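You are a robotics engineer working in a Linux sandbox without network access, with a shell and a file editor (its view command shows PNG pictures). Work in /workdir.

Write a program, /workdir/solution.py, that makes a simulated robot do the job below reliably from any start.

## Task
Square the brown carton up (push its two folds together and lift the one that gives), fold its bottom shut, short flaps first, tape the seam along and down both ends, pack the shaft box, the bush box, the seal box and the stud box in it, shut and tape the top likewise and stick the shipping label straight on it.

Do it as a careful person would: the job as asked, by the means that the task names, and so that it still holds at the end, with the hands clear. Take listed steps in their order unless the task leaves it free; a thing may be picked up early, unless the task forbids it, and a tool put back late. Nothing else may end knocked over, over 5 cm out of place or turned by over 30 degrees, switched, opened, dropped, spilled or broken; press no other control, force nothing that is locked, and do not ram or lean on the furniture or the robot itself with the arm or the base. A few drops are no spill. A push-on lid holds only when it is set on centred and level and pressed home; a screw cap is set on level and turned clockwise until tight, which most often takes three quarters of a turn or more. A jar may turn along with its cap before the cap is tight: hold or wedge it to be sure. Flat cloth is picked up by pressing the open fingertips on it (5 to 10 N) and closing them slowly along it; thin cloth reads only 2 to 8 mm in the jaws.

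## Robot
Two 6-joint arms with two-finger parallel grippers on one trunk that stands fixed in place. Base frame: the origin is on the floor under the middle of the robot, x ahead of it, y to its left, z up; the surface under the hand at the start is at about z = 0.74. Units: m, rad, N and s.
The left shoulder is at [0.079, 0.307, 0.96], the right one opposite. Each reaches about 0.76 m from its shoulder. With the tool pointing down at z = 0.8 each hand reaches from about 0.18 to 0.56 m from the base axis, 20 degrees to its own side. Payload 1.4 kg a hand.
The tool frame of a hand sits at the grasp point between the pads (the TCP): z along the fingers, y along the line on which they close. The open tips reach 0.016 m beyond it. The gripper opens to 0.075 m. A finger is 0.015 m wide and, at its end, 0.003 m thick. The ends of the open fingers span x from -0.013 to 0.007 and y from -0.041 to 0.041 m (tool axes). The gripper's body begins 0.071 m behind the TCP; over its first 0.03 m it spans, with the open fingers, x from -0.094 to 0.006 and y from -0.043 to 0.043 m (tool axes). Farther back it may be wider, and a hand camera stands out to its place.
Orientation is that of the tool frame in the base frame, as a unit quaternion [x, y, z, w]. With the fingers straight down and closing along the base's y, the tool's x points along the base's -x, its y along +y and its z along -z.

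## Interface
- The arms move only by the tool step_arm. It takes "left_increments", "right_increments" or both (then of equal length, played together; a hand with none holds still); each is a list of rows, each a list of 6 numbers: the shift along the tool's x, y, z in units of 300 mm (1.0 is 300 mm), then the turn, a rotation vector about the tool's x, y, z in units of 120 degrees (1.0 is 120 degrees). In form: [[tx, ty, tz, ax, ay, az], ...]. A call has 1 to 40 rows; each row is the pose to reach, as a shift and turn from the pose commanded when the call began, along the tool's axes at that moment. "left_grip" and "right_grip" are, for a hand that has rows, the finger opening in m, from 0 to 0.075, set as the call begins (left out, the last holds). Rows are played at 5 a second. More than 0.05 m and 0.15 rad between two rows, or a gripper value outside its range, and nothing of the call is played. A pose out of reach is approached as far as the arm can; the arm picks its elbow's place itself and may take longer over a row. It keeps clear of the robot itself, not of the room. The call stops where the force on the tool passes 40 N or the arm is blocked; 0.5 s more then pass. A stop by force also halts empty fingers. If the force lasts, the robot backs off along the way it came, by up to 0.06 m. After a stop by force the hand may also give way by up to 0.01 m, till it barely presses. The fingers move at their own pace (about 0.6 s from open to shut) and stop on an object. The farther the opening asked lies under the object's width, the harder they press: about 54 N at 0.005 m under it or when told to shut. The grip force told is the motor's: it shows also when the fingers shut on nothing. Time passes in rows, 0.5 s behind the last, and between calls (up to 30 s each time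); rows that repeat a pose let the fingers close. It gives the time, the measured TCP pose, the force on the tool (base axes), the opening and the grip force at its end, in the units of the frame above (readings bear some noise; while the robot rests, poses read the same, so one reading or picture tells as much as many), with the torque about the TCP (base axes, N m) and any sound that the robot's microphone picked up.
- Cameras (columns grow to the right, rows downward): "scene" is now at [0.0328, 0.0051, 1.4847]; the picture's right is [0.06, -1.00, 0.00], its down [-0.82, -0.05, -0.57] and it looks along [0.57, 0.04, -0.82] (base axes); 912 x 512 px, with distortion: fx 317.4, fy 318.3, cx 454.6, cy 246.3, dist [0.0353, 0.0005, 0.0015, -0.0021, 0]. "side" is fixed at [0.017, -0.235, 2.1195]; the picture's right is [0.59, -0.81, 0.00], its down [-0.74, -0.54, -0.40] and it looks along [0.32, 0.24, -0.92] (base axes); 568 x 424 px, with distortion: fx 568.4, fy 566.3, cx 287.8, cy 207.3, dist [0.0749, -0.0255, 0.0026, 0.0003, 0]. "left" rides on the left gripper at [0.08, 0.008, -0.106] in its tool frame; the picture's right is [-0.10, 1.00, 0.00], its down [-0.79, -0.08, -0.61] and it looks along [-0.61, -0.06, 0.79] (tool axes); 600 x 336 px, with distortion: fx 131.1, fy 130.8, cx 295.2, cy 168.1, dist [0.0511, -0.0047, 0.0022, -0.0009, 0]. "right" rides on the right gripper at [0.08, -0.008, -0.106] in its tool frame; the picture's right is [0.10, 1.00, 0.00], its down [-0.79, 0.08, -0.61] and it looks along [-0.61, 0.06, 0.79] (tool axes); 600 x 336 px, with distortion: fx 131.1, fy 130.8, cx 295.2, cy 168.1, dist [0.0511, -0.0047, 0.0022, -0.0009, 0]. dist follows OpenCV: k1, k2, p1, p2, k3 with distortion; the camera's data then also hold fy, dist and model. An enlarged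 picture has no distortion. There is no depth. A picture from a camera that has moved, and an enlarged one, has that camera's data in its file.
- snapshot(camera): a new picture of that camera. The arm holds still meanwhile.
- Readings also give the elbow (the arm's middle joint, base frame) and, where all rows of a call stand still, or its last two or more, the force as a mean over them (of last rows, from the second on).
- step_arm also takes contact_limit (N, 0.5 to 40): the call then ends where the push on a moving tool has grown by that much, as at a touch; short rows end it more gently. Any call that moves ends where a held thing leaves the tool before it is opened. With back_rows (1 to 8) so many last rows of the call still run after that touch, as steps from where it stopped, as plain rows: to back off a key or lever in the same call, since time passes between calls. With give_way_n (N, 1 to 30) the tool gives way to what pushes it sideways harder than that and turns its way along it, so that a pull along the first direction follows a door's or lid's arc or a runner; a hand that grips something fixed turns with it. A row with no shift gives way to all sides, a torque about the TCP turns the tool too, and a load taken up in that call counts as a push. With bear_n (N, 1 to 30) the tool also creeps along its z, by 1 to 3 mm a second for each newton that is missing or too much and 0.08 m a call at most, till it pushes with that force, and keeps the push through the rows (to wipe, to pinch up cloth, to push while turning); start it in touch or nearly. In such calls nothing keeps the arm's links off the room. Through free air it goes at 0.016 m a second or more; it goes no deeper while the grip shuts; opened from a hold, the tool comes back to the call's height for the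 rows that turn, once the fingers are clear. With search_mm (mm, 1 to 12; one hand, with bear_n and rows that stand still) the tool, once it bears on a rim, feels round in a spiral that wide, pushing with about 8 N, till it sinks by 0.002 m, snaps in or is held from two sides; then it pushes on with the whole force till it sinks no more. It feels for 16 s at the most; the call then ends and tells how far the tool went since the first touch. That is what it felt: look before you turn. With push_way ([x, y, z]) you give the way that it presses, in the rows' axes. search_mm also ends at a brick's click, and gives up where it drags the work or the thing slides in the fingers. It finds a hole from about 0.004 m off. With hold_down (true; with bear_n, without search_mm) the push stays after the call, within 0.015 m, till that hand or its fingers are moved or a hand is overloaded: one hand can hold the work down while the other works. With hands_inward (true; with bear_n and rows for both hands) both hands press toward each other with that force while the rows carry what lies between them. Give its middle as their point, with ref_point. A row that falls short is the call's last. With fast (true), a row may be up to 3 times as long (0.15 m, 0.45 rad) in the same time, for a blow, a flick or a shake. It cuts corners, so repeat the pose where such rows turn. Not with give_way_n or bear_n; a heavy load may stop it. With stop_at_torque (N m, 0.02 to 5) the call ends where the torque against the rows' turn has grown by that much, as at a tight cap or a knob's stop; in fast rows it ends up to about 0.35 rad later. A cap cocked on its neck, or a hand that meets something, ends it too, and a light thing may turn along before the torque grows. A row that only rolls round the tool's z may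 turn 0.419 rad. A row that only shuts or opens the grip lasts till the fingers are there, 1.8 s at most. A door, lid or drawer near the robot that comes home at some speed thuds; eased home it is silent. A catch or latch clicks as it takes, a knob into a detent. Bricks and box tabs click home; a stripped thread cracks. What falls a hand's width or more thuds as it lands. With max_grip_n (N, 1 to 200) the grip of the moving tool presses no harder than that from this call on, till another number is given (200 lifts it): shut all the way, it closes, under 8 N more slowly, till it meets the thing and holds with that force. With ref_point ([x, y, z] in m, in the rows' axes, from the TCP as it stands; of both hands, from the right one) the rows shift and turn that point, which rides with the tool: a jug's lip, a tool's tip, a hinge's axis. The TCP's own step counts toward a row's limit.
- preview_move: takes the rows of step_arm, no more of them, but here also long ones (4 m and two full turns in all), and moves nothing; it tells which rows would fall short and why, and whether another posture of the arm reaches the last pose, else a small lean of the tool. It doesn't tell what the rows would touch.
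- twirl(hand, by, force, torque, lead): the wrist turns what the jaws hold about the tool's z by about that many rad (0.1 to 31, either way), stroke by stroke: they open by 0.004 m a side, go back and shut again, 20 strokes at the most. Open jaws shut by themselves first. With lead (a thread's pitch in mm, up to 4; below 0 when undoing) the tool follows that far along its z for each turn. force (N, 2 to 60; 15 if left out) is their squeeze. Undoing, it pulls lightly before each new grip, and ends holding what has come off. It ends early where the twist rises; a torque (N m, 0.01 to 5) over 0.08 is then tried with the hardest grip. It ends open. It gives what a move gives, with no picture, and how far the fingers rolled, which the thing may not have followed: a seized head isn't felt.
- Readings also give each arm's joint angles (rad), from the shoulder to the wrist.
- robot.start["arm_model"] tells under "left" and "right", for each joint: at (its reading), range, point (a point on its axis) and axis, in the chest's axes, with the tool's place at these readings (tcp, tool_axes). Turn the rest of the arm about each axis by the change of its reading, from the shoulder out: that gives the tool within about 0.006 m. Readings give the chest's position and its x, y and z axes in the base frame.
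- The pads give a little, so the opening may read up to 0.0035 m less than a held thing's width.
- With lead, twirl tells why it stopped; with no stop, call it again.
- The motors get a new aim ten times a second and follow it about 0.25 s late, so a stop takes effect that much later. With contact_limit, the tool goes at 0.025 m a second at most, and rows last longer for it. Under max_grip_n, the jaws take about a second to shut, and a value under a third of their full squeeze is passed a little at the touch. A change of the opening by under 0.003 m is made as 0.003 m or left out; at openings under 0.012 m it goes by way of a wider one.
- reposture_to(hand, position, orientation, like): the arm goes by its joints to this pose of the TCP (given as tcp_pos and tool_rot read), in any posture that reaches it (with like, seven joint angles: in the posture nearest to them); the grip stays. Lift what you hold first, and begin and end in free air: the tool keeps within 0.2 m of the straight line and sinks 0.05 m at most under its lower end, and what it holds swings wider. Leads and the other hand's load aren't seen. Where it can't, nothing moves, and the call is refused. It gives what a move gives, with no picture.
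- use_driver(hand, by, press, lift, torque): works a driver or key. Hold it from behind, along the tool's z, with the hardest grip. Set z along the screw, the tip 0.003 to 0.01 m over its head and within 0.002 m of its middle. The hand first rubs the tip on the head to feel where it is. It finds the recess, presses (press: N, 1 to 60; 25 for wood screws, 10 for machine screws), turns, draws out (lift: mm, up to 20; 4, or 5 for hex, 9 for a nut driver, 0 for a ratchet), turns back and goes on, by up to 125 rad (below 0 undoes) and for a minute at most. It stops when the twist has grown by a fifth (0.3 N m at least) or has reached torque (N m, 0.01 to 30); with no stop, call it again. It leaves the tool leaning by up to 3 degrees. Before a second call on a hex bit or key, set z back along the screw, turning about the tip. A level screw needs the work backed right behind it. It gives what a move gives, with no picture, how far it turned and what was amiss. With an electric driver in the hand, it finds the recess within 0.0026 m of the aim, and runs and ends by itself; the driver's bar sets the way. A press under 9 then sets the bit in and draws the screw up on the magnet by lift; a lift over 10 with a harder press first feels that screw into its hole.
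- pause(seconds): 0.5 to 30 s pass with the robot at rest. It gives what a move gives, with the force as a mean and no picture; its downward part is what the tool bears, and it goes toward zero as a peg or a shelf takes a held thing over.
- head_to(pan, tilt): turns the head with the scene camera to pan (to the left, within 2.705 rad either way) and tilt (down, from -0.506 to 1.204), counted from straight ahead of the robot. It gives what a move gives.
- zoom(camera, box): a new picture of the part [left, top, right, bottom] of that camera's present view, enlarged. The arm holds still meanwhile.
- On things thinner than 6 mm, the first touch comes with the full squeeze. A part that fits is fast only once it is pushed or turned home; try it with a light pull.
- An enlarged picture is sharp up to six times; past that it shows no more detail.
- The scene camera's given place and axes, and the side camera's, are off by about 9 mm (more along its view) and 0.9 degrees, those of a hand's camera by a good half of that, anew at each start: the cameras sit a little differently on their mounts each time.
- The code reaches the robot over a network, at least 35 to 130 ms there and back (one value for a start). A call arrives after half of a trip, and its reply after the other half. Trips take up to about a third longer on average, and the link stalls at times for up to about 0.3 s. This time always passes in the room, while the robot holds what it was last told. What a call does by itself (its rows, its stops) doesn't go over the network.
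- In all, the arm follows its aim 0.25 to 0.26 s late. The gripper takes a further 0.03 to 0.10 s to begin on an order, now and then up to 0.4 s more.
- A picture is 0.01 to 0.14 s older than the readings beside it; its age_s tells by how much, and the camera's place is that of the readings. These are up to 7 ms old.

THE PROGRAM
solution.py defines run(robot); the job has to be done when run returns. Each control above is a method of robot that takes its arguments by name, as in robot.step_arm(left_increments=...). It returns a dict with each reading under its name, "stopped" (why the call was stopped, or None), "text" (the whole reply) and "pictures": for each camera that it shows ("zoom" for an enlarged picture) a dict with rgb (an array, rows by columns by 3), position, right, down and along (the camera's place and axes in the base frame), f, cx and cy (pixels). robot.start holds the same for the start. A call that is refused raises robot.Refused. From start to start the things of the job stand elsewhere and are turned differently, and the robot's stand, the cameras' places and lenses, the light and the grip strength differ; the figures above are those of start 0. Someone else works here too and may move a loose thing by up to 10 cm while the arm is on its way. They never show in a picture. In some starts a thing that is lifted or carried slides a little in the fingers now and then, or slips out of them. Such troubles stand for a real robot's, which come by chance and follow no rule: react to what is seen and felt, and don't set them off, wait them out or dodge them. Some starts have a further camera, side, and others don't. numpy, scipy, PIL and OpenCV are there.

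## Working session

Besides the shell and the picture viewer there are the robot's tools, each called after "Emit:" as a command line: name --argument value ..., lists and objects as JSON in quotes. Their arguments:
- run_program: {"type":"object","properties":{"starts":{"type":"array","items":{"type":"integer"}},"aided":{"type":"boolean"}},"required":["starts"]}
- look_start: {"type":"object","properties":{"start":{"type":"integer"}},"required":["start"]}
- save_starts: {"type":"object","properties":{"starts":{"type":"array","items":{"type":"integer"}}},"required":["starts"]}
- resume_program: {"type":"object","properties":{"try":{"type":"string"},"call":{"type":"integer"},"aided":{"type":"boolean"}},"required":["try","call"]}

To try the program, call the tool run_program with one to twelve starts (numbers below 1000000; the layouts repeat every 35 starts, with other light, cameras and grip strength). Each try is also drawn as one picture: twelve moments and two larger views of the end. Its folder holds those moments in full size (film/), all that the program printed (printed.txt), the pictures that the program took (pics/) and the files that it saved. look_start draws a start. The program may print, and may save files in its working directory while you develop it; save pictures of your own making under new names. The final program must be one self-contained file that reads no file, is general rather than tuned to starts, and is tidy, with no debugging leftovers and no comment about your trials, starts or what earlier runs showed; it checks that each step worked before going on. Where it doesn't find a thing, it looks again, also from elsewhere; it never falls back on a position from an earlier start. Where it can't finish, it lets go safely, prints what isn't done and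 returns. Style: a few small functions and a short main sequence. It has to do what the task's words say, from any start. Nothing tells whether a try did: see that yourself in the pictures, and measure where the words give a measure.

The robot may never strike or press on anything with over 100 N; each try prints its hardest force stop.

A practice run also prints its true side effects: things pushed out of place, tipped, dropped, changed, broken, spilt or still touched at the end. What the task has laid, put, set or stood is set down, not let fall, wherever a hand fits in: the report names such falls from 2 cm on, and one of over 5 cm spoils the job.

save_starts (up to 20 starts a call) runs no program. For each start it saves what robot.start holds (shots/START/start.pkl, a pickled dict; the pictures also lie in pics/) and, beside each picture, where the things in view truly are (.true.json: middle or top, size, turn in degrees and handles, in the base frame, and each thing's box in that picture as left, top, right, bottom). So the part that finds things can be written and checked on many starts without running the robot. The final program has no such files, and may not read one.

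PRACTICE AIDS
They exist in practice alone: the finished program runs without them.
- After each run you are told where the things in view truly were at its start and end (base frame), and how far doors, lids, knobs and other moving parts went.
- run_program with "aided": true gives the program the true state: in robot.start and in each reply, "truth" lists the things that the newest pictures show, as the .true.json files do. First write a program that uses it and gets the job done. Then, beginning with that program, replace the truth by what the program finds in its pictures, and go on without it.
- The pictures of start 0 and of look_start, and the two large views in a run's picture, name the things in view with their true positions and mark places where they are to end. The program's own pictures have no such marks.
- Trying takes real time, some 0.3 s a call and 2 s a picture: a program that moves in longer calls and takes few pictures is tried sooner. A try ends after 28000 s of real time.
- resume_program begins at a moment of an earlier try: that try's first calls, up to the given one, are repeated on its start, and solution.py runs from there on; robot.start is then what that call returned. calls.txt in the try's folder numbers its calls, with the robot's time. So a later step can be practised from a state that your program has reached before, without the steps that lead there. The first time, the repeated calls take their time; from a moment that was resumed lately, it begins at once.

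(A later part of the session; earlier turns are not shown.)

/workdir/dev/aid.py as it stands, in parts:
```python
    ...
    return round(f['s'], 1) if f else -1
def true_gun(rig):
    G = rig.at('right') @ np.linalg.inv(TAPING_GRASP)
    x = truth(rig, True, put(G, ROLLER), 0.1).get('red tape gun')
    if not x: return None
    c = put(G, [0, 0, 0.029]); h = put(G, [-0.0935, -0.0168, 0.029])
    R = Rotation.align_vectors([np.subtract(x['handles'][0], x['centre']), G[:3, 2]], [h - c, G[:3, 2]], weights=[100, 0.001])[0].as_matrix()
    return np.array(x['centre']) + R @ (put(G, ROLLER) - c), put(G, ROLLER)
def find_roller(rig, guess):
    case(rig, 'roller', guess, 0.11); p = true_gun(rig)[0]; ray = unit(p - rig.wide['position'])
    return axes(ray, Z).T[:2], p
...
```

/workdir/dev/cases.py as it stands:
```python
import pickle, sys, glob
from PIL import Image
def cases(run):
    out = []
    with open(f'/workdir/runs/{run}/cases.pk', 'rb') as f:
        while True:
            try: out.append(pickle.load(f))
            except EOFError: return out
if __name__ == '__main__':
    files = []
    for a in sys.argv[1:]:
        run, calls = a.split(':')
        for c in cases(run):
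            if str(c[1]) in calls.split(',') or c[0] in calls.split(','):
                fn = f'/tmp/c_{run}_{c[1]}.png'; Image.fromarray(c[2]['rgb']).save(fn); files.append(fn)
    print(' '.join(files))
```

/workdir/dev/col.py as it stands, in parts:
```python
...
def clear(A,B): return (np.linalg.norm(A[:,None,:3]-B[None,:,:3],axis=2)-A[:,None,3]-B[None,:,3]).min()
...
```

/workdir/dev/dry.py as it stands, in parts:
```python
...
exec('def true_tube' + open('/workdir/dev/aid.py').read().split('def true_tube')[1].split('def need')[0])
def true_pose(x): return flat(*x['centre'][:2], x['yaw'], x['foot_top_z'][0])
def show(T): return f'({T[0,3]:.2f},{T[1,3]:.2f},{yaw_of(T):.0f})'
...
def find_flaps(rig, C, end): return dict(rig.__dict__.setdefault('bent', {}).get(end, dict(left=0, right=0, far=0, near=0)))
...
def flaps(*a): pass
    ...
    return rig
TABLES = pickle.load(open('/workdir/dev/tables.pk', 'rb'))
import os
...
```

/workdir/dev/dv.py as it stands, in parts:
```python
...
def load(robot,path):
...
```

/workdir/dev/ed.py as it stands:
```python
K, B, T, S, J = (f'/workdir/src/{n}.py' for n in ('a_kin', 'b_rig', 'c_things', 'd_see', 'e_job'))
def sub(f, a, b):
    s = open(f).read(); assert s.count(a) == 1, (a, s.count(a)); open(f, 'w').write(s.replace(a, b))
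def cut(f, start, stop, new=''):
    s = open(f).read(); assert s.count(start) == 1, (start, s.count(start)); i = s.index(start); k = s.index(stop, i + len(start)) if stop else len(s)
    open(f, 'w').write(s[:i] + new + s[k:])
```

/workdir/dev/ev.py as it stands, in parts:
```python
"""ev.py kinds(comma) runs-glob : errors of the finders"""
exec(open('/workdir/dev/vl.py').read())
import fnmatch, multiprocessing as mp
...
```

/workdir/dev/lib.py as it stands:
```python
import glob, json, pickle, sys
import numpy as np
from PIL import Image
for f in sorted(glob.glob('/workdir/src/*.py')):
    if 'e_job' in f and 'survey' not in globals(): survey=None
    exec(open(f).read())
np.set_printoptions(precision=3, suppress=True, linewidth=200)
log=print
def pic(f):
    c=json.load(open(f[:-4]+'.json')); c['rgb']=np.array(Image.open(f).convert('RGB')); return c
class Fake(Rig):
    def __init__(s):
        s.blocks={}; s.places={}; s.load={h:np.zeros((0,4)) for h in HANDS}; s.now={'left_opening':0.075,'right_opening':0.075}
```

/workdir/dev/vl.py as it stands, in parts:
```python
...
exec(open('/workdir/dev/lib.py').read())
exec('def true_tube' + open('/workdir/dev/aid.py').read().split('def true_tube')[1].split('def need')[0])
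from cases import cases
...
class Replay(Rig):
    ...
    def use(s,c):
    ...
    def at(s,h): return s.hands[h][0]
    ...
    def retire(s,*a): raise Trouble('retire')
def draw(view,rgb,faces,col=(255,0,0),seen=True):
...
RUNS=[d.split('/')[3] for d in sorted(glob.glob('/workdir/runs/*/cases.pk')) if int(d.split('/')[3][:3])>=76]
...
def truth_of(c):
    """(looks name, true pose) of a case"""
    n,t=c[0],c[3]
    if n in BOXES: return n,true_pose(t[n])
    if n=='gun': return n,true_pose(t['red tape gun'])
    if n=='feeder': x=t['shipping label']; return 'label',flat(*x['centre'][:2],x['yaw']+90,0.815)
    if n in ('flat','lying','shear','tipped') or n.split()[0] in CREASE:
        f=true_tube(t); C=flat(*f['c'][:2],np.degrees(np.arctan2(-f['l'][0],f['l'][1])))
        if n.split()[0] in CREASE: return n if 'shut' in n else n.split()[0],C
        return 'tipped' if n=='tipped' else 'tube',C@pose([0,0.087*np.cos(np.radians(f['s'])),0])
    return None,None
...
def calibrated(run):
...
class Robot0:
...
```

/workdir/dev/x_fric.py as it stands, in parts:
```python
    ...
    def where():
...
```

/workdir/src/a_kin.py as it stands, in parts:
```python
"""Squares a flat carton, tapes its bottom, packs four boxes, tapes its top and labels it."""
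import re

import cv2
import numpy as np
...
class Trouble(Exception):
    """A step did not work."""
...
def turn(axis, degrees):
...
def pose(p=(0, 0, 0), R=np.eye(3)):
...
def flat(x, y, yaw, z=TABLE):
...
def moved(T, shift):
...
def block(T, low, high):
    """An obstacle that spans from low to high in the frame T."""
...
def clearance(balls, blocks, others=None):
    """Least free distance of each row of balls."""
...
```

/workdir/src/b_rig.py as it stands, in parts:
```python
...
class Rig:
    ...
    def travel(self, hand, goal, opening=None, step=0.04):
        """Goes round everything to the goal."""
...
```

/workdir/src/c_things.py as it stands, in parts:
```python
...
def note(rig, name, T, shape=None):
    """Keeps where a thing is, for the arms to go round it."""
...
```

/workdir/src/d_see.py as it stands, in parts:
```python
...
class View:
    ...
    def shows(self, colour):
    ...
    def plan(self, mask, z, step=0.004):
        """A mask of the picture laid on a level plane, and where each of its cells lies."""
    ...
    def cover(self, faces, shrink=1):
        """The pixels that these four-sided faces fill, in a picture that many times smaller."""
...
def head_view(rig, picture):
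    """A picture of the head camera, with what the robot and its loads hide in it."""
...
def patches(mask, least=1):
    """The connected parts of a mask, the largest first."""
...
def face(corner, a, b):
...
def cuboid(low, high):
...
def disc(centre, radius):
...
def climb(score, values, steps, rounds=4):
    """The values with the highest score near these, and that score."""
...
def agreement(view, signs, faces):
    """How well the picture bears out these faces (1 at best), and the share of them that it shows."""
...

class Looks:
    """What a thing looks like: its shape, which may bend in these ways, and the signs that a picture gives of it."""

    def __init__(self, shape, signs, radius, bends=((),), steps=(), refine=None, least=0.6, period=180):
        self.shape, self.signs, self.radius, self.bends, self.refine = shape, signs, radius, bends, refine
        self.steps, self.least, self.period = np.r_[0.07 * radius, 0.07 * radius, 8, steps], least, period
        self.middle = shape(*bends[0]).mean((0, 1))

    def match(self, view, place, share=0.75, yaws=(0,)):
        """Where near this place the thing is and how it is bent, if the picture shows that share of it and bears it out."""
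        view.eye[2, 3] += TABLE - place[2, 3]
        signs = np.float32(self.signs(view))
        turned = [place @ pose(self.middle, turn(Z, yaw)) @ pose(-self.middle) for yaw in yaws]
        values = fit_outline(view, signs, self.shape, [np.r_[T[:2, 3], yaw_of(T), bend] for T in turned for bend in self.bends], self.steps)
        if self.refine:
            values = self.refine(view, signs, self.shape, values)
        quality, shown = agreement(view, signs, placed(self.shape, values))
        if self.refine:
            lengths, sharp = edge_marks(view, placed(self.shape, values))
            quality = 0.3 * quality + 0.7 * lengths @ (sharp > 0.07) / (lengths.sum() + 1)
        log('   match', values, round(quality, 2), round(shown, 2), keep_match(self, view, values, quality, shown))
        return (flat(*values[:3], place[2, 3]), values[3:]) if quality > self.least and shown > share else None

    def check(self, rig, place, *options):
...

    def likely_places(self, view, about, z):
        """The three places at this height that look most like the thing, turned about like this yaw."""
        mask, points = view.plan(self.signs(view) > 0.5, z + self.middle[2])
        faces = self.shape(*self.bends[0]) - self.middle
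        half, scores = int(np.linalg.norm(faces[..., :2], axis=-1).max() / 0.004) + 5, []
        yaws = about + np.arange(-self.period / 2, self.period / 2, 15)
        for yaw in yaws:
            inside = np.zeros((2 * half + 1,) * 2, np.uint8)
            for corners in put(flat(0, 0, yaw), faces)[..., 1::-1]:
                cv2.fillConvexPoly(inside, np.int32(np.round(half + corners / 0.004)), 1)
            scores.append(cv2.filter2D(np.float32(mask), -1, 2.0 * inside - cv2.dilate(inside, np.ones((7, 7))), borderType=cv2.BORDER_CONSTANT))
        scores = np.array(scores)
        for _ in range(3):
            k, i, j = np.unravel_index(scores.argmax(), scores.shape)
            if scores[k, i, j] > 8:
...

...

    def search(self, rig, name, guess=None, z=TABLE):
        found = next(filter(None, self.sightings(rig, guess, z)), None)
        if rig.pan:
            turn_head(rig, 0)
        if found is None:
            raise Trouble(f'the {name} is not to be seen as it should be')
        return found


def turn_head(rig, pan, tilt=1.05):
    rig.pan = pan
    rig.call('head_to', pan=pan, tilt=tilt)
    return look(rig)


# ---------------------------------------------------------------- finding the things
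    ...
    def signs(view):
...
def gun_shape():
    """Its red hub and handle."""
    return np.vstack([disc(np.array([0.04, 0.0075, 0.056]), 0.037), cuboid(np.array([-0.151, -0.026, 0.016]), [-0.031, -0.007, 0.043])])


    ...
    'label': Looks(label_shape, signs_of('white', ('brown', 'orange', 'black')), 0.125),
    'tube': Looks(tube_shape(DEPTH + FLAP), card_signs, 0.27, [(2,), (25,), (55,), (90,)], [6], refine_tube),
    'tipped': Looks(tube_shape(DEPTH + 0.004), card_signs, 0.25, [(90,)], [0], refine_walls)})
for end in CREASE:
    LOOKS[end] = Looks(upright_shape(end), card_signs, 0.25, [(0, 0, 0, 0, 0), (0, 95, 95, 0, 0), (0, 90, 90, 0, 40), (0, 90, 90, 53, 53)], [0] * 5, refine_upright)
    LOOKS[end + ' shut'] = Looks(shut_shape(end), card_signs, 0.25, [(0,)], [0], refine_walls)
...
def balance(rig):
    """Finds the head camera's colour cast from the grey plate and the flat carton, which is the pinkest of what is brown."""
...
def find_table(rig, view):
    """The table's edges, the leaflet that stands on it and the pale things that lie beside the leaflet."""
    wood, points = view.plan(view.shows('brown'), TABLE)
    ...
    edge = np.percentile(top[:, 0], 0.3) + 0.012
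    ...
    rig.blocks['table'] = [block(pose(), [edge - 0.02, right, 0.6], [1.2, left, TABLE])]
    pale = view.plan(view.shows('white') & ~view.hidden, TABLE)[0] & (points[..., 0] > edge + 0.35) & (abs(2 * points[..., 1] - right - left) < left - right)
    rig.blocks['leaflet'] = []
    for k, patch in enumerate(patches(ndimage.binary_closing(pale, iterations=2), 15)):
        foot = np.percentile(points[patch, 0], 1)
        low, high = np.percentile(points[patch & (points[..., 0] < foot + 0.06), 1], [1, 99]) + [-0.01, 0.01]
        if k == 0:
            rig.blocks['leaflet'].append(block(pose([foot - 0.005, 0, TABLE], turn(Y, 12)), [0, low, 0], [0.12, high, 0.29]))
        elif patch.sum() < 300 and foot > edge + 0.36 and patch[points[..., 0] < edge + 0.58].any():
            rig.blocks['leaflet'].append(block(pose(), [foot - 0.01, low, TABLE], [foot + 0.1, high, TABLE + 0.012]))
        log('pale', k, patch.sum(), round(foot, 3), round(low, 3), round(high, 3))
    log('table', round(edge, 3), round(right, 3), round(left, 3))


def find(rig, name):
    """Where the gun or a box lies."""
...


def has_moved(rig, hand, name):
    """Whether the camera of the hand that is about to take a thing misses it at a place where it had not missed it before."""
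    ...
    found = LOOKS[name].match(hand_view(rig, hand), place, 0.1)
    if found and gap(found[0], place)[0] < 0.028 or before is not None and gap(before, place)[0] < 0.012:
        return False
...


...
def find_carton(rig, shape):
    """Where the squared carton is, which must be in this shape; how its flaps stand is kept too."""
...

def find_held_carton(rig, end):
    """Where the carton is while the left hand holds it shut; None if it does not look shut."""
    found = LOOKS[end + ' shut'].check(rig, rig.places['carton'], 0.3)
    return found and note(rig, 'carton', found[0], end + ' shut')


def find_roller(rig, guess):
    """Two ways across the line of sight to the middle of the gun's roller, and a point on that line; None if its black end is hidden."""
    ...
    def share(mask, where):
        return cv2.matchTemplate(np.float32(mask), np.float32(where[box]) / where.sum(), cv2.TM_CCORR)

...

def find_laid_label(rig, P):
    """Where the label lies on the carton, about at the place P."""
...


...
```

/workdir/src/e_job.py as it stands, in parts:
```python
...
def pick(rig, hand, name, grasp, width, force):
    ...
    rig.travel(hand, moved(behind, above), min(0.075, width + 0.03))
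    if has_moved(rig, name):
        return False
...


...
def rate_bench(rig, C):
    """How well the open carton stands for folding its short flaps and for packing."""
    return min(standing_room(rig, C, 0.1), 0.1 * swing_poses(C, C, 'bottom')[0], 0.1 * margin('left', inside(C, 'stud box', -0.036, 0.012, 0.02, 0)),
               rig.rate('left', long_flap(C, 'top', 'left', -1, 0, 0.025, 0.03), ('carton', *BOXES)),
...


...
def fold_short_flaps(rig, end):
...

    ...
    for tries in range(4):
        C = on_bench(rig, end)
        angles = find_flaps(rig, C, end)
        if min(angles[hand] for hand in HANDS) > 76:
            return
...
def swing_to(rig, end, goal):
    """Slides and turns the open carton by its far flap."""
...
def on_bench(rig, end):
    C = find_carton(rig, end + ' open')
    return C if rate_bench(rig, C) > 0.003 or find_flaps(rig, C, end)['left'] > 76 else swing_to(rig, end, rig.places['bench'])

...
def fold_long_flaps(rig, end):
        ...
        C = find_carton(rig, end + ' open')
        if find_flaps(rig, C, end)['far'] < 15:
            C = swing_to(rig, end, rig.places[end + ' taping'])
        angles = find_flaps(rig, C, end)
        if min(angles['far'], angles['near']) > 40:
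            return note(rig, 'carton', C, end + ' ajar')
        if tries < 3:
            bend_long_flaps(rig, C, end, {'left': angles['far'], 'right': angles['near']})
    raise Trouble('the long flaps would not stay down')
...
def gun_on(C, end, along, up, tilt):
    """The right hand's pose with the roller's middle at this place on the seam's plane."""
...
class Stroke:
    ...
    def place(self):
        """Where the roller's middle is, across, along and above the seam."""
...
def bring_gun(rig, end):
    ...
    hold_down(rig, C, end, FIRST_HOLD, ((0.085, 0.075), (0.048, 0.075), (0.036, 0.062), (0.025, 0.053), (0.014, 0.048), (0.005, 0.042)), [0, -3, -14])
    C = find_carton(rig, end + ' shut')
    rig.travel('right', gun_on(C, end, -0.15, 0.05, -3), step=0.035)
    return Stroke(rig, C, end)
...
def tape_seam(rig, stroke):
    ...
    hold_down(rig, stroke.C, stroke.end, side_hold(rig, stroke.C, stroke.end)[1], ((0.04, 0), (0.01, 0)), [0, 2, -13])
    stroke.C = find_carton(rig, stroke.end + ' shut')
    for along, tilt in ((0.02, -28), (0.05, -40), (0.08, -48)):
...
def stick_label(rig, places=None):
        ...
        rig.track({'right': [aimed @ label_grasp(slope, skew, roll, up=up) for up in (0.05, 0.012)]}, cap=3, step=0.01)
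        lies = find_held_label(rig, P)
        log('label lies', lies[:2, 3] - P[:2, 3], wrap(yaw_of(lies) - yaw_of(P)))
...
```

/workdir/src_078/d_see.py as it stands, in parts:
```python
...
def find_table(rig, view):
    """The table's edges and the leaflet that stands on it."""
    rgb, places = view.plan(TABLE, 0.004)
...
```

```bash
cd /workdir && cat > /tmp/e1.py <<'EOF'
exec(open('/workdir/dev/ed.py').read())
sub(S, "np.float32(where[box]) / where.sum(), cv2.TM_CCORR)", "np.float32(where[box] / where.sum()), cv2.TM_CCORR)")
cut(S, "    pale = view.plan(", "def find(rig", '''    pale = view.plan(view.shows('white') & ~view.hidden, TABLE)[0] & (points[..., 0] > edge + 0.35)
    for sheet in patches(ndimage.binary_closing(pale, iterations=2), 1000)[:1]:
        foot = np.percentile(points[sheet, 0], 1)
        low, high = np.percentile(points[sheet & (points[..., 0] < foot + 0.06), 1], [1, 99])
        rig.blocks['leaflet'] = [block(pose([foot - 0.005, 0, TABLE], turn(Y, 12)), [0, low - 0.01, 0], [0.12, high + 0.01, 0.29])]
        log('leaflet', round(foot, 3), round(low, 3), round(high, 3))
    log('table', round(edge, 3), round(right, 3), round(left, 3))


''')
sub(S, '''    """The table's edges, the leaflet that stands on it and the pale things that lie beside the leaflet."""''', '''    """The table's edges and the leaflet that stands on it."""''')
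cut(S, "    def likely_places", "    def search", '''    def likely_places(self, view, z):
        """The places at this height that look most like the thing, the best first."""
        mask, points = view.plan(self.signs(view) > 0.5, z + self.middle[2])
        faces = self.shape(*self.bends[0]) - self.middle
        half, scores = int(np.linalg.norm(faces[..., :2], axis=-1).max() / 0.004) + 5, 0
        for yaw in range(0, self.period, 15):
            inside = np.zeros((2 * half + 1,) * 2, np.uint8)
            for corners in put(flat(0, 0, yaw), faces)[..., 1::-1]:
                cv2.fillConvexPoly(inside, np.int32(np.round(half + corners / 0.004)), 1)
            kernel = 2.0 * inside - cv2.dilate(inside, np.ones((7, 7)))
            scores = np.maximum(scores, cv2.filter2D(np.float32(mask), -1, kernel, borderType=cv2.BORDER_CONSTANT))
        least = max(6, 0.1 * scores.max())
        while scores.max() > least:
            point = points[np.unravel_index(scores.argmax(), scores.shape)]
            scores[np.linalg.norm(points - point, axis=-1) < 0.6 * self.radius] = 0
            yield point

    def sightings(self, rig, name, guess, z):
        """Looks where the thing should be, then again with the arms aside, then all over the table, then with the head turned."""
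        if guess is not None:
            yield self.check(rig, guess)
            for hand in sorted(HANDS, key=lambda hand: gap(rig.at(hand), guess)[0]):
                if rig.retire(hand):
                    yield self.check(rig, guess)
        others = [b for other in ('gun', 'leaflet') if other != name for b in rig.blocks.get(other, ())]
        about = pose(R=np.eye(3) if guess is None else guess[:3, :3]) @ pose(-self.middle)
        for pan in (0, 0.3, -0.3):
            view = turn_head(rig, pan)
            for height in sorted({z, z if guess is None else guess[2, 3]}, reverse=True):
                points = [p for p in self.likely_places(view, height) if clearance(np.r_[p, 0][None, None], others)[0] > 0.01]
                for point in points[:3]:
                    yield self.check(rig, moved(about, point), 0.5, range(10 - self.period // 2, self.period // 2, 20))

''')
sub(S, "self.sightings(rig, guess, z)", "self.sightings(rig, name, guess, z)")
EOF
python3 /tmp/e1.py; cat > /tmp/v1.py <<'EOF'
exec(open('/workdir/dev/vl.py').read())
exec('def true_gun' + open('/workdir/dev/aid.py').read().split('def true_gun')[1].split('def find_roller')[0])
TB=pickle.load(open('dev/tables.pk','rb')); out=[]; ims=[]
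log=lambda *a: out.append(a)
for run in RUNS:
    rig,cs=calibrated(run); out.clear(); v=head_view(rig,rig.wide); find_table(rig,v); line=run
    T,h=rig.table; F=np.array([face([T[0,3]-h[0],T[1,3]-h[1],TABLE],0.7*X,2*h[1]*Y)]+[put(B,face(-H,2*H[1]*Y,2*H[2]*Z)) for B,H in rig.blocks['leaflet']])
    ims.append(draw(v,rig.wide['rgb'],F,seen=False)[:400,100:812])
    first=[c for c in cs if c[0]=='stud box'][:1]
    if first:
        t=first[0][3]
        for n in ('gun',*BOXES,'feeder','flat'):
            try: k,T=truth_of((n,0,0,t))
            except Exception: continue
            others = [b for other in ('gun', 'leaflet') if other != n for b in rig.blocks.get(other, ())]
            L=LOOKS[k]; P=[p for p in L.likely_places(v,T[2,3]) if clearance(np.r_[p, 0][None, None], others)[0] > 0.01]; d=[np.linalg.norm(p-put(T,L.middle)) for p in P]
            i=int(np.argmin(d)) if d else -1
            line+=f' {n[:4]}:{i}/{len(P)}' + (f' {1000*d[i]:.0f}' if d else '')
            if n=='gun': note(rig,n,T)
        print(line)
    line=''
    for c in cs:
        if c[0]!='roller': continue
        rig.use(c); truth=lambda *a: c[3]; p,g=true_gun(rig); out.clear(); r=find_roller(rig,g); line+=f' {out[0][1]:.2f}'+(str((r[0]@(r[1]-p)*1000).round()) if r else '')
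    if line: print('    roller',line)
sheet(ims[:9],3,0.78)
EOF
python3 /tmp/v1.py
```

```text
076_start0 gun:0/9 4 shaf:0/1 38 bush:0/1 15 seal:0/1 17 stud:0/1 6 feed:0/37 4 flat:0/17 1
076_start1 gun:0/10 2 shaf:0/1 21 bush:0/1 13 seal:0/1 18 stud:0/1 9 feed:0/37 2 flat:0/15 4
076_start10 gun:0/9 3 shaf:0/2 29 bush:0/3 17 seal:0/4 15 stud:0/1 8 feed:0/35 1 flat:0/14 3
076_start13 gun:0/9 10 shaf:0/1 28 bush:0/1 15 seal:0/1 16 stud:0/1 14 feed:0/36 4 flat:0/17 9
076_start14 gun:0/11 8 shaf:0/2 23 bush:0/1 13 seal:0/2 29 stud:0/1 4 feed:0/41 1 flat:0/19 7
076_start19 gun:0/8 2 shaf:0/1 17 bush:0/1 5 seal:0/1 8 stud:0/1 22 feed:0/46 1 flat:0/19 8
    roller  0.80[0. 1.]
076_start2 gun:0/8 5 shaf:0/1 19 bush:0/2 7 seal:0/1 6 stud:0/1 9 feed:0/39 2 flat:0/18 4
    roller  0.84[-0.  0.]
076_start23 gun:0/9 6 shaf:0/2 18 bush:0/2 21 seal:0/3 24 stud:0/1 10 feed:0/43 3 flat:0/16 4
076_start25 gun:0/8 6 shaf:0/2 21 bush:0/1 4 seal:0/1 10 stud:0/1 5 feed:0/47 4 flat:0/17 3
076_start26 gun:0/8 2 shaf:0/2 26 bush:0/2 20 seal:0/1 27 stud:0/2 5 feed:0/36 3 flat:0/17 1
076_start3 gun:0/7 4 shaf:0/1 24 bush:0/1 12 seal:0/2 6 stud:0/1 22 feed:0/39 0 flat:0/17 1
076_start5 gun:0/9 3 shaf:0/3 21 bush:0/1 18 seal:0/1 32 stud:0/1 2 feed:0/38 2 flat:0/16 4
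078_start1 gun:0/9 2 shaf:0/1 29 bush:0/1 17 seal:0/1 9 stud:0/1 9 feed:0/37 2 flat:0/14 4
    roller  0.84[-2. -1.] 0.84[-2. -2.] 0.81[-2. -0.] 0.82[-1. -1.] 0.84[-2. -3.] 0.00 0.77[ 1. -2.]
078_start10 gun:0/9 3 shaf:0/2 29 bush:0/3 22 seal:0/4 15 stud:0/1 28 feed:0/35 1 flat:0/15 6
078_start12 gun:0/8 6 shaf:1/2 39 bush:0/1 10 seal:0/1 13 stud:0/2 15 feed:0/57 3 flat:0/19 4
078_start14 gun:0/10 8 shaf:0/2 23 bush:0/1 22 seal:0/2 33 stud:0/1 2 feed:0/40 1 flat:0/19 7
    roller  0.72[-2. -5.] 0.70[-1. -6.] 0.77[-3. -5.] 0.75[-2. -4.] 0.54 0.00 0.71[-1. -0.]
078_start19 gun:0/8 2 shaf:0/1 47 bush:0/1 5 seal:0/1 4 stud:0/1 21 feed:0/48 6 flat:0/19 4
    roller  0.83[0. 2.] 0.83[0. 1.] 0.82[-1.  0.] 0.82[ 0. -0.] 0.81[-2. -2.] 0.55 0.78[-2. -2.]
078_start24 gun:0/5 1 shaf:0/2 19 bush:0/2 19 seal:0/1 9 stud:0/1 15 feed:0/45 1 flat:0/17 8
078_start26 gun:0/8 5 shaf:0/2 32 bush:0/1 20 seal:0/1 16 stud:0/1 3 feed:0/35 1 flat:0/17 1
    roller  0.78[ 0. -0.] 0.76[ 0. -1.] 0.83[-3. -0.] 0.80[-1. -1.] 0.80[-1.  1.] 0.55 0.74[-2. -2.]
078_start34 gun:0/9 4 shaf:0/1 24 bush:0/1 14 seal:0/1 15 stud:0/1 32 feed:0/40 2 flat:0/16 2
078_start4 gun:0/7 3 shaf:0/3 3 bush:0/1 4 seal:0/1 12 stud:0/1 3 feed:0/54 2 flat:0/18 3
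    roller  0.80[ 0. -1.] 0.79[-0. -1.] 0.82[-1.  0.] 0.86[0. 0.] 0.78[-2.  0.] 0.00 0.74[-4. -1.]
078_start7 gun:0/8 5 shaf:0/2 15 bush:0/1 3 seal:0/1 17 stud:0/1 7 feed:0/32 1 flat:0/16 4
    roller  0.71[-2.  4.] 0.68[-1.  4.] 0.66[-2.  2.] 0.73[-2.  2.] 0.70[-1.  2.] 0.00 0.52
078_start8 gun:0/9 3 shaf:1/2 45 bush:0/1 24 seal:0/3 16 stud:0/1 12 feed:0/33 2 flat:0/18 7
    roller  0.79[-2. -2.] 0.78[-3. -1.] 0.81[-4. -2.] 0.85[-2. -1.] 0.83[-2. -2.] 0.48 0.76[ 0. -3.]
```

View /workdir/v/a.png

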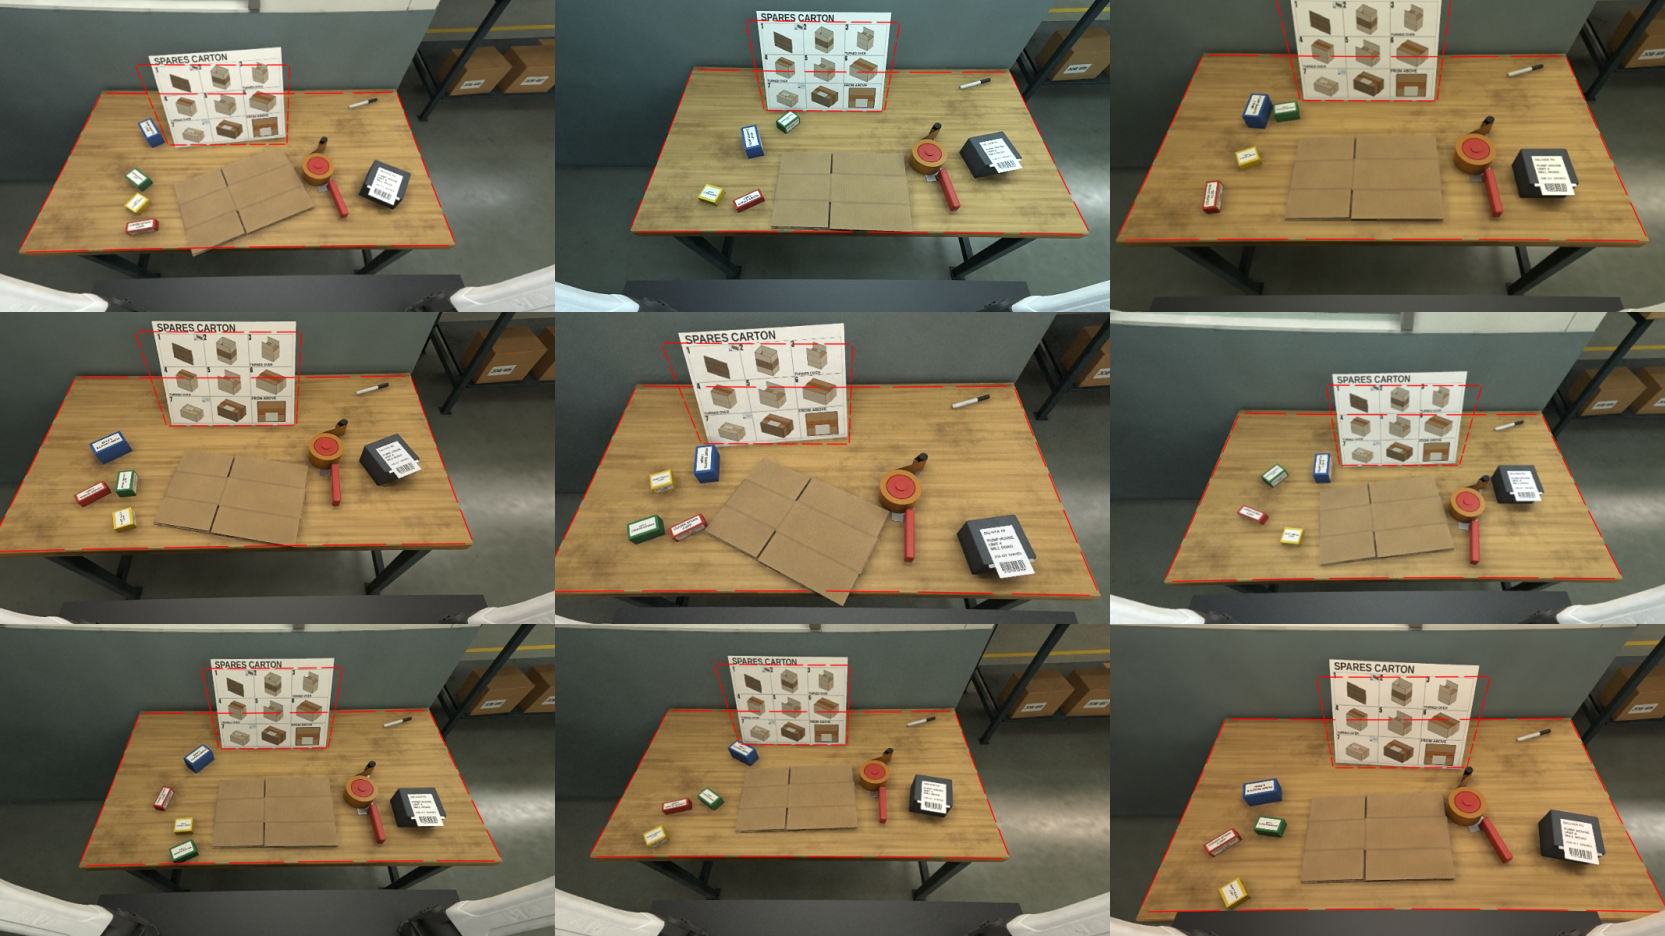

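```bash
cd /workdir && cat > /tmp/v1.py <<'EOF'
exec(open('/workdir/dev/vl.py').read())
D=[]
for run in RUNS:
    rig,cs=calibrated(run)
    for c in cs:
        if c[0]!='gun' or 'red tape gun' not in c[3]: continue
        rig.use(c); v=head_view(rig,c[2]); x=c[3]['red tape gun']; T=flat(*x['centre'][:2],x['yaw'],x['foot_top_z'][0]); s=np.float32(LOOKS['gun'].signs(v))
        if agreement(v,s,put(T,gun_shape()))[1]>0.9: D.append((v,s,T))
print(len(D))
def shape(p): return np.vstack([disc(p[:3],p[3]),cuboid(p[4:7],p[7:10])])
def score(p): return sum(s[v.cover(put(T,shape(p)))].sum() for v,s,T in D)
p0=np.array([0.04,0.0075,0.056,0.037,-0.151,-0.026,0.016,-0.031,-0.007,0.043]); print(score(p0))
print(climb(score,p0,[0.002]*10,3))
EOF
python3 /tmp/v1.py &
cat > /tmp/v2.py <<'EOF'
exec(open('/workdir/dev/vl.py').read())
import collections
R=collections.defaultdict(list)
for run in ('078_start1','078_start7','078_start14','078_start4','078_start26','078_start8'):
    rig,cs=calibrated(run); n=collections.Counter()
    for c in cs[::-1]:
        if c[0] not in ('shear','bottom open','bottom ajar','bottom shut','flat'): continue
        n[c[0]]+=1
        if n[c[0]]>1: continue
        k,T=truth_of(c); rig.use(c)
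        for m in ('tube','tipped','bottom','bottom shut','top','top shut'):
            LOOKS[m].check(rig,T); R[c[0],m].append(round(LAST[3],2))
for k in sorted(R): print(k,[float(x) for x in R[k]])
EOF
python3 /tmp/v2.py; wait
```

```text
51
741297.0
(np.float32(822536.0), array([ 0.037,  0.009,  0.053,  0.038, -0.15 , -0.028,  0.016, -0.021, -0.007,  0.041]))
('bottom ajar', 'bottom') [0.9, 0.85, 0.9, 0.82, 0.93, 0.89]
('bottom ajar', 'bottom shut') [0.82, 0.75, 0.81, 0.79, 0.8, 0.8]
('bottom ajar', 'tipped') [0.64, 0.6, 0.64, 0.61, 0.65, 0.64]
('bottom ajar', 'top') [0.41, 0.37, 0.38, 0.51, 0.42, 0.55]
('bottom ajar', 'top shut') [0.33, 0.39, 0.32, 0.34, 0.37, 0.39]
('bottom ajar', 'tube') [0.39, 0.43, 0.34, 0.36, 0.52, 0.49]
('bottom open', 'bottom') [0.87, 0.84, 0.88, 0.82, 0.88, 0.9]
('bottom open', 'bottom shut') [0.85, 0.75, 0.86, 0.82, 0.86, 0.84]
('bottom open', 'tipped') [0.65, 0.5, 0.69, 0.65, 0.65, 0.72]
('bottom open', 'top') [0.44, 0.54, 0.42, 0.5, 0.44, 0.51]
('bottom open', 'top shut') [0.36, 0.32, 0.35, 0.44, 0.56, 0.56]
('bottom open', 'tube') [0.54, 0.43, 0.45, 0.54, 0.39, 0.51]
('bottom shut', 'bottom') [0.88, 0.88, 0.9, 0.83, 0.94, 0.92]
('bottom shut', 'bottom shut') [0.95, 0.91, 0.93, 0.88, 0.96, 0.97]
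('bottom shut', 'tipped') [0.76, 0.72, 0.71, 0.8, 0.71, 0.71]
('bottom shut', 'top') [0.64, 0.62, 0.53, 0.56, 0.6, 0.56]
('bottom shut', 'top shut') [0.53, 0.52, 0.49, 0.44, 0.55, 0.55]
('bottom shut', 'tube') [0.39, 0.7, 0.42, 0.29, 0.74, 0.66]
('flat', 'bottom') [0.26, 0.39, 0.47, 0.42, 0.4, 0.41]
('flat', 'bottom shut') [0.29, 0.25, 0.34, 0.42, 0.32, 0.39]
('flat', 'tipped') [0.29, 0.12, 0.18, 0.39, 0.31, 0.37]
('flat', 'top') [0.39, 0.34, 0.34, 0.38, 0.38, 0.34]
('flat', 'top shut') [0.33, 0.42, 0.38, 0.44, 0.34, 0.42]
('flat', 'tube') [0.79, 0.79, 0.82, 0.76, 0.82, 0.74]
('shear', 'bottom') [0.67, 0.61, 0.59, 0.61, 0.67, 0.67]
('shear', 'bottom shut') [0.59, 0.55, 0.5, 0.54, 0.54, 0.48]
('shear', 'tipped') [0.77, 0.54, 0.78, 0.75, 0.59, 0.83]
('shear', 'top') [0.35, 0.37, 0.35, 0.36, 0.41, 0.39]
('shear', 'top shut') [0.33, 0.4, 0.37, 0.35, 0.39, 0.33]
('shear', 'tube') [0.96, 0.92, 0.91, 0.9, 0.98, 0.94]
```

```bash
cd /workdir && cat > /tmp/e1.py <<'EOF'
exec(open('/workdir/dev/ed.py').read())
sub(S, "disc(np.array([0.04, 0.0075, 0.056]), 0.037), cuboid(np.array([-0.151, -0.026, 0.016]), [-0.031, -0.007, 0.043])", "disc(np.array([0.037, 0.009, 0.053]), 0.038), cuboid(np.array([-0.15, -0.028, 0.016]), [-0.021, -0.007, 0.041])")
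sub(S, "refine=None, least=0.6, period=180):", "refine=None, good=0.72, period=180):")
sub(S, "self.steps, self.least, self.period = np.r_[0.07 * radius, 0.07 * radius, 8, steps], least, period", "self.steps, self.good, self.period = np.r_[0.07 * radius, 0.07 * radius, 8, steps], good, period")
sub(S, '''        """Where near this place the thing is and how it is bent, if the picture shows that share of it and bears it out."""''', '''        """The best fit near this place; it counts for nothing unless the picture shows that share of the thing."""''')
sub(S, "        return (flat(*values[:3], place[2, 3]), values[3:]) if quality > self.least and shown > share else None\n", "        return Sighting(quality * (shown > share), flat(*values[:3], place[2, 3]), values[3:])\n")
sub(S, "class Looks:", "Sighting = namedtuple('Sighting', 'quality place bends')\n\n\nclass Looks:")
sub(K, "import re\n", "import re\nfrom collections import namedtuple\n")
cut(S, "    def search", "def turn_head", '''    def search(self, rig, name, guess=None, z=TABLE):
        """The thing's place and how it is bent; the more looks it takes, the less good the best of them need be."""
        found = Sighting(0, None, ())
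        for count, sighting in enumerate(self.sightings(rig, name, guess, z)):
            found = max(found, sighting, key=lambda fit: fit.quality)
            if found.quality > max(FAIR, self.good - 0.05 * count):
                break
        if rig.pan:
            turn_head(rig, 0)
        if found.quality < FAIR:
            raise Trouble(f'the {name} is not to be seen as it should be')
        return found.place, found.bends


''')
sub(S, "Sighting = namedtuple('Sighting', 'quality place bends')\n", "Sighting = namedtuple('Sighting', 'quality place bends')\nFAIR = 0.52   # the least quality at which a fit is believed\n")
sub(S, "[6], refine_tube)", "[6], refine_tube, 0.66)")
sub(S, "[0] * 5, refine_upright)", "[0] * 5, refine_upright, 0.62)")
sub(S, "    if found and gap(found[0], place)[0] < 0.028 or", "    if found.quality > 0.4 and gap(found.place, place)[0] < 0.028 or")
cut(S, "def find_held_carton", "def find_roller", '''def find_held_carton(rig, end):
    """Where the carton is while the left hand holds it shut; if too little of it shows, where it was last seen."""
    found = LOOKS[end + ' shut'].check(rig, rig.places['carton'], 0.3)
    return note(rig, 'carton', found.place if found.quality > 0.65 else rig.places['carton'], end + ' shut')


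''')
sub(S, '''    if found is None:
        raise Trouble('the label is not on the carton')
    return found[0]''', '''    if found.quality < 0.4:
        raise Trouble('the label is not on the carton')
    return found.place''')
# job
sub(J, "if has_moved(rig, name):", "if has_moved(rig, hand, name):")
sub(J, "        C = on_bench(rig, end)\n        angles = find_flaps(rig, C, end)\n", "        C, angles = on_bench(rig, end), rig.flaps\n")
sub(J, "find_flaps(rig, C, end)['left'] > 76", "rig.flaps['left'] > 76")
sub(J, '''        if find_flaps(rig, C, end)['far'] < 15:
            C = swing_to(rig, end, rig.places[end + ' taping'])
        angles = find_flaps(rig, C, end)
        if min(angles['far'], angles['near']) > 40:''', '''        if rig.flaps['far'] < 15:
            C = swing_to(rig, end, rig.places[end + ' taping'])
        if min(rig.flaps['far'], rig.flaps['near']) > 40:''')
sub(J, "{'left': angles['far'], 'right': angles['near']})", "{'left': rig.flaps['far'], 'right': rig.flaps['near']})")
sub(J, "    C = find_carton(rig, end + ' shut')\n    rig.travel('right', gun_on(", "    C = find_held_carton(rig, end)\n    rig.travel('right', gun_on(")
sub(J, "stroke.C = find_carton(rig, stroke.end + ' shut')", "stroke.C = find_held_carton(rig, stroke.end)")
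s=open(J).read().replace('find_held_label','find_laid_label'); open(J,'w').write(s)
EOF
python3 /tmp/e1.py; cat > /tmp/v1.py <<'EOF'
exec(open('/workdir/dev/vl.py').read())
TB=pickle.load(open('dev/tables.pk','rb')); out=[]; new={}
log=lambda *a: out.append(a)
for s in range(35):
    runs=[r for r in RUNS if int(r[9:])==s]
    if runs: rig,cs=calibrated(runs[0]); v=head_view(rig,rig.wide)
    else:
        st=pickle.load(open(f'shots/{s}/start.pkl','rb')); rig=Rig(Robot0(st)); rig.wide=st['pictures']['scene']; balance(rig); v=head_view(rig,rig.wide)
    out.clear(); find_table(rig,v); new[s]=np.r_[out[-1][1:],out[0][1:]]; print(s,bool(runs),new[s],(new[s]-TB[s]).round(2))
pickle.dump(new,open('dev/tables2.pk','wb'))
EOF
python3 /tmp/v1.py
```

```text
0 True [ 0.272 -0.538  0.758  0.684 -0.03   0.406] [ 0.02  0.    0.01 -0.03 -0.02 -0.01]
1 True [ 0.32  -0.738  0.558  0.804 -0.194  0.234] [-0.   -0.02 -0.01  0.02 -0.01 -0.  ]
2 True [ 0.276 -0.686  0.606  0.764 -0.202  0.226] [ 0.   -0.   -0.    0.03 -0.05 -0.05]
3 True [ 0.276 -0.638  0.654  0.716 -0.05   0.366] [ 0.    0.02  0.02 -0.02  0.07  0.07]
4 True [ 0.224 -0.686  0.61   0.604 -0.158  0.27 ] [ 0.02  0.    0.01 -0.06 -0.01  0.  ]
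5 True [ 0.272 -0.634  0.658  0.764 -0.098  0.33 ] [ 0.01 -0.01 -0.01  0.04 -0.01 -0.  ]
6 False [ 0.22  -0.378  0.718  0.664  0.118  0.398] [-0.    0.19 -0.   -0.02  0.15  0.01]
7 True [ 0.272 -0.73   0.558  0.76  -0.254  0.174] [ 0.   -0.03 -0.03  0.03 -0.09 -0.08]
8 True [ 0.272 -0.59   0.702  0.76  -0.102  0.33 ] [ 0.07 -0.01 -0.01  0.1  -0.06 -0.05]
9 False [ 0.228 -0.51   0.594  0.72   0.022  0.21 ] [-0.    0.18 -0.    0.03  0.18 -0.05]
10 True [ 0.324 -0.634  0.654  0.808 -0.15   0.274] [ 0.02  0.03  0.03  0.04 -0.02 -0.02]
11 False [ 0.216 -0.462  0.606  0.728  0.106  0.218] [-0.    0.22 -0.    0.05  0.25 -0.05]
12 True [ 0.192 -0.586  0.71   0.584 -0.006  0.438] [ 0.01 -0.01  0.    0.01 -0.01  0.01]
13 True [ 0.324 -0.538  0.75   0.776 -0.07   0.358] [ 0.02  0.    0.    0.01 -0.06 -0.06]
14 True [ 0.224 -0.586  0.702  0.676 -0.014  0.418] [ 0.01  0.04  0.04 -0.    0.07  0.09]
15 False [ 0.236 -0.382  0.654  0.72   0.19   0.362] [ 0.01  0.25 -0.    0.04  0.29  0.04]
16 False [ 0.212 -0.554  0.546  0.596  0.182  0.242] [ 0.    0.19 -0.   -0.07  0.39  0.03]
17 False [0.296 0.022 0.65  0.752 0.194 0.358] [ 0.    0.66 -0.   -0.    0.3   0.04]
18 False [ 0.188 -0.358  0.654  0.556  0.154  0.22 ] [-0.    0.28 -0.   -0.09  0.25 -0.1 ]
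19 True [ 0.224 -0.686  0.61   0.648 -0.278  0.154] [ 0.02 -0.02 -0.02 -0.01 -0.15 -0.14]
20 False [ 0.264 -0.294  0.65   0.798 -0.182  0.282] [ 0.    0.34 -0.    0.08 -0.08 -0.04]
21 True [ 0.368 -0.634  0.658  0.848 -0.158  0.266] [ 0.    0.06  0.06  0.02 -0.    0.  ]
22 False [ 0.228 -0.454  0.602  0.716  0.09   0.225] [ 0.    0.23 -0.    0.03  0.24 -0.04]
23 True [ 0.32  -0.538  0.754  0.816 -0.038  0.386] [ 0.06  0.02  0.02  0.1  -0.01 -0.01]
24 True [ 0.188 -0.634  0.658  0.664 -0.154  0.278] [-0.02 -0.02 -0.02 -0.   -0.07 -0.06]
25 True [ 0.192 -0.686  0.61   0.66  -0.258  0.174] [ 0.02 -0.02 -0.01  0.02 -0.13 -0.11]
26 True [ 0.32  -0.638  0.654  0.796 -0.07   0.354] [0.09 0.04 0.04 0.1  0.07 0.07]
27 False [ 0.26  -0.298  0.71   0.668  0.23   0.382] [ 0.    0.28 -0.   -0.05  0.27  0.  ]
28 False [ 0.212 -0.562  0.706  0.692 -0.082  0.342] [ 0.    0.02 -0.    0.02 -0.04 -0.03]
29 False [ 0.276 -0.39   0.59   0.752  0.186  0.25 ] [ 0.01  0.31 -0.    0.03  0.35 -0.01]
30 False [ 0.3    0.07   0.706  0.824 -0.202 -0.126] [ 0.    0.65 -0.    0.07 -0.16 -0.5 ]
31 False [ 0.232 -0.346  0.614  0.64  -0.538 -0.43 ] [-0.    0.33 -0.   -0.05 -0.4  -0.71]
32 False [ 0.208 -0.342  0.71   0.66   0.165  0.346] [ 0.01  0.22 -0.   -0.    0.24  0.  ]
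33 False [ 0.212 -0.478  0.574  0.704  0.138  0.206] [ 0.    0.23 -0.    0.04  0.31 -0.04]
34 True [ 0.224 -0.534  0.758  0.704  0.074  0.506] [0.   0.01 0.01 0.02 0.08 0.09]
```

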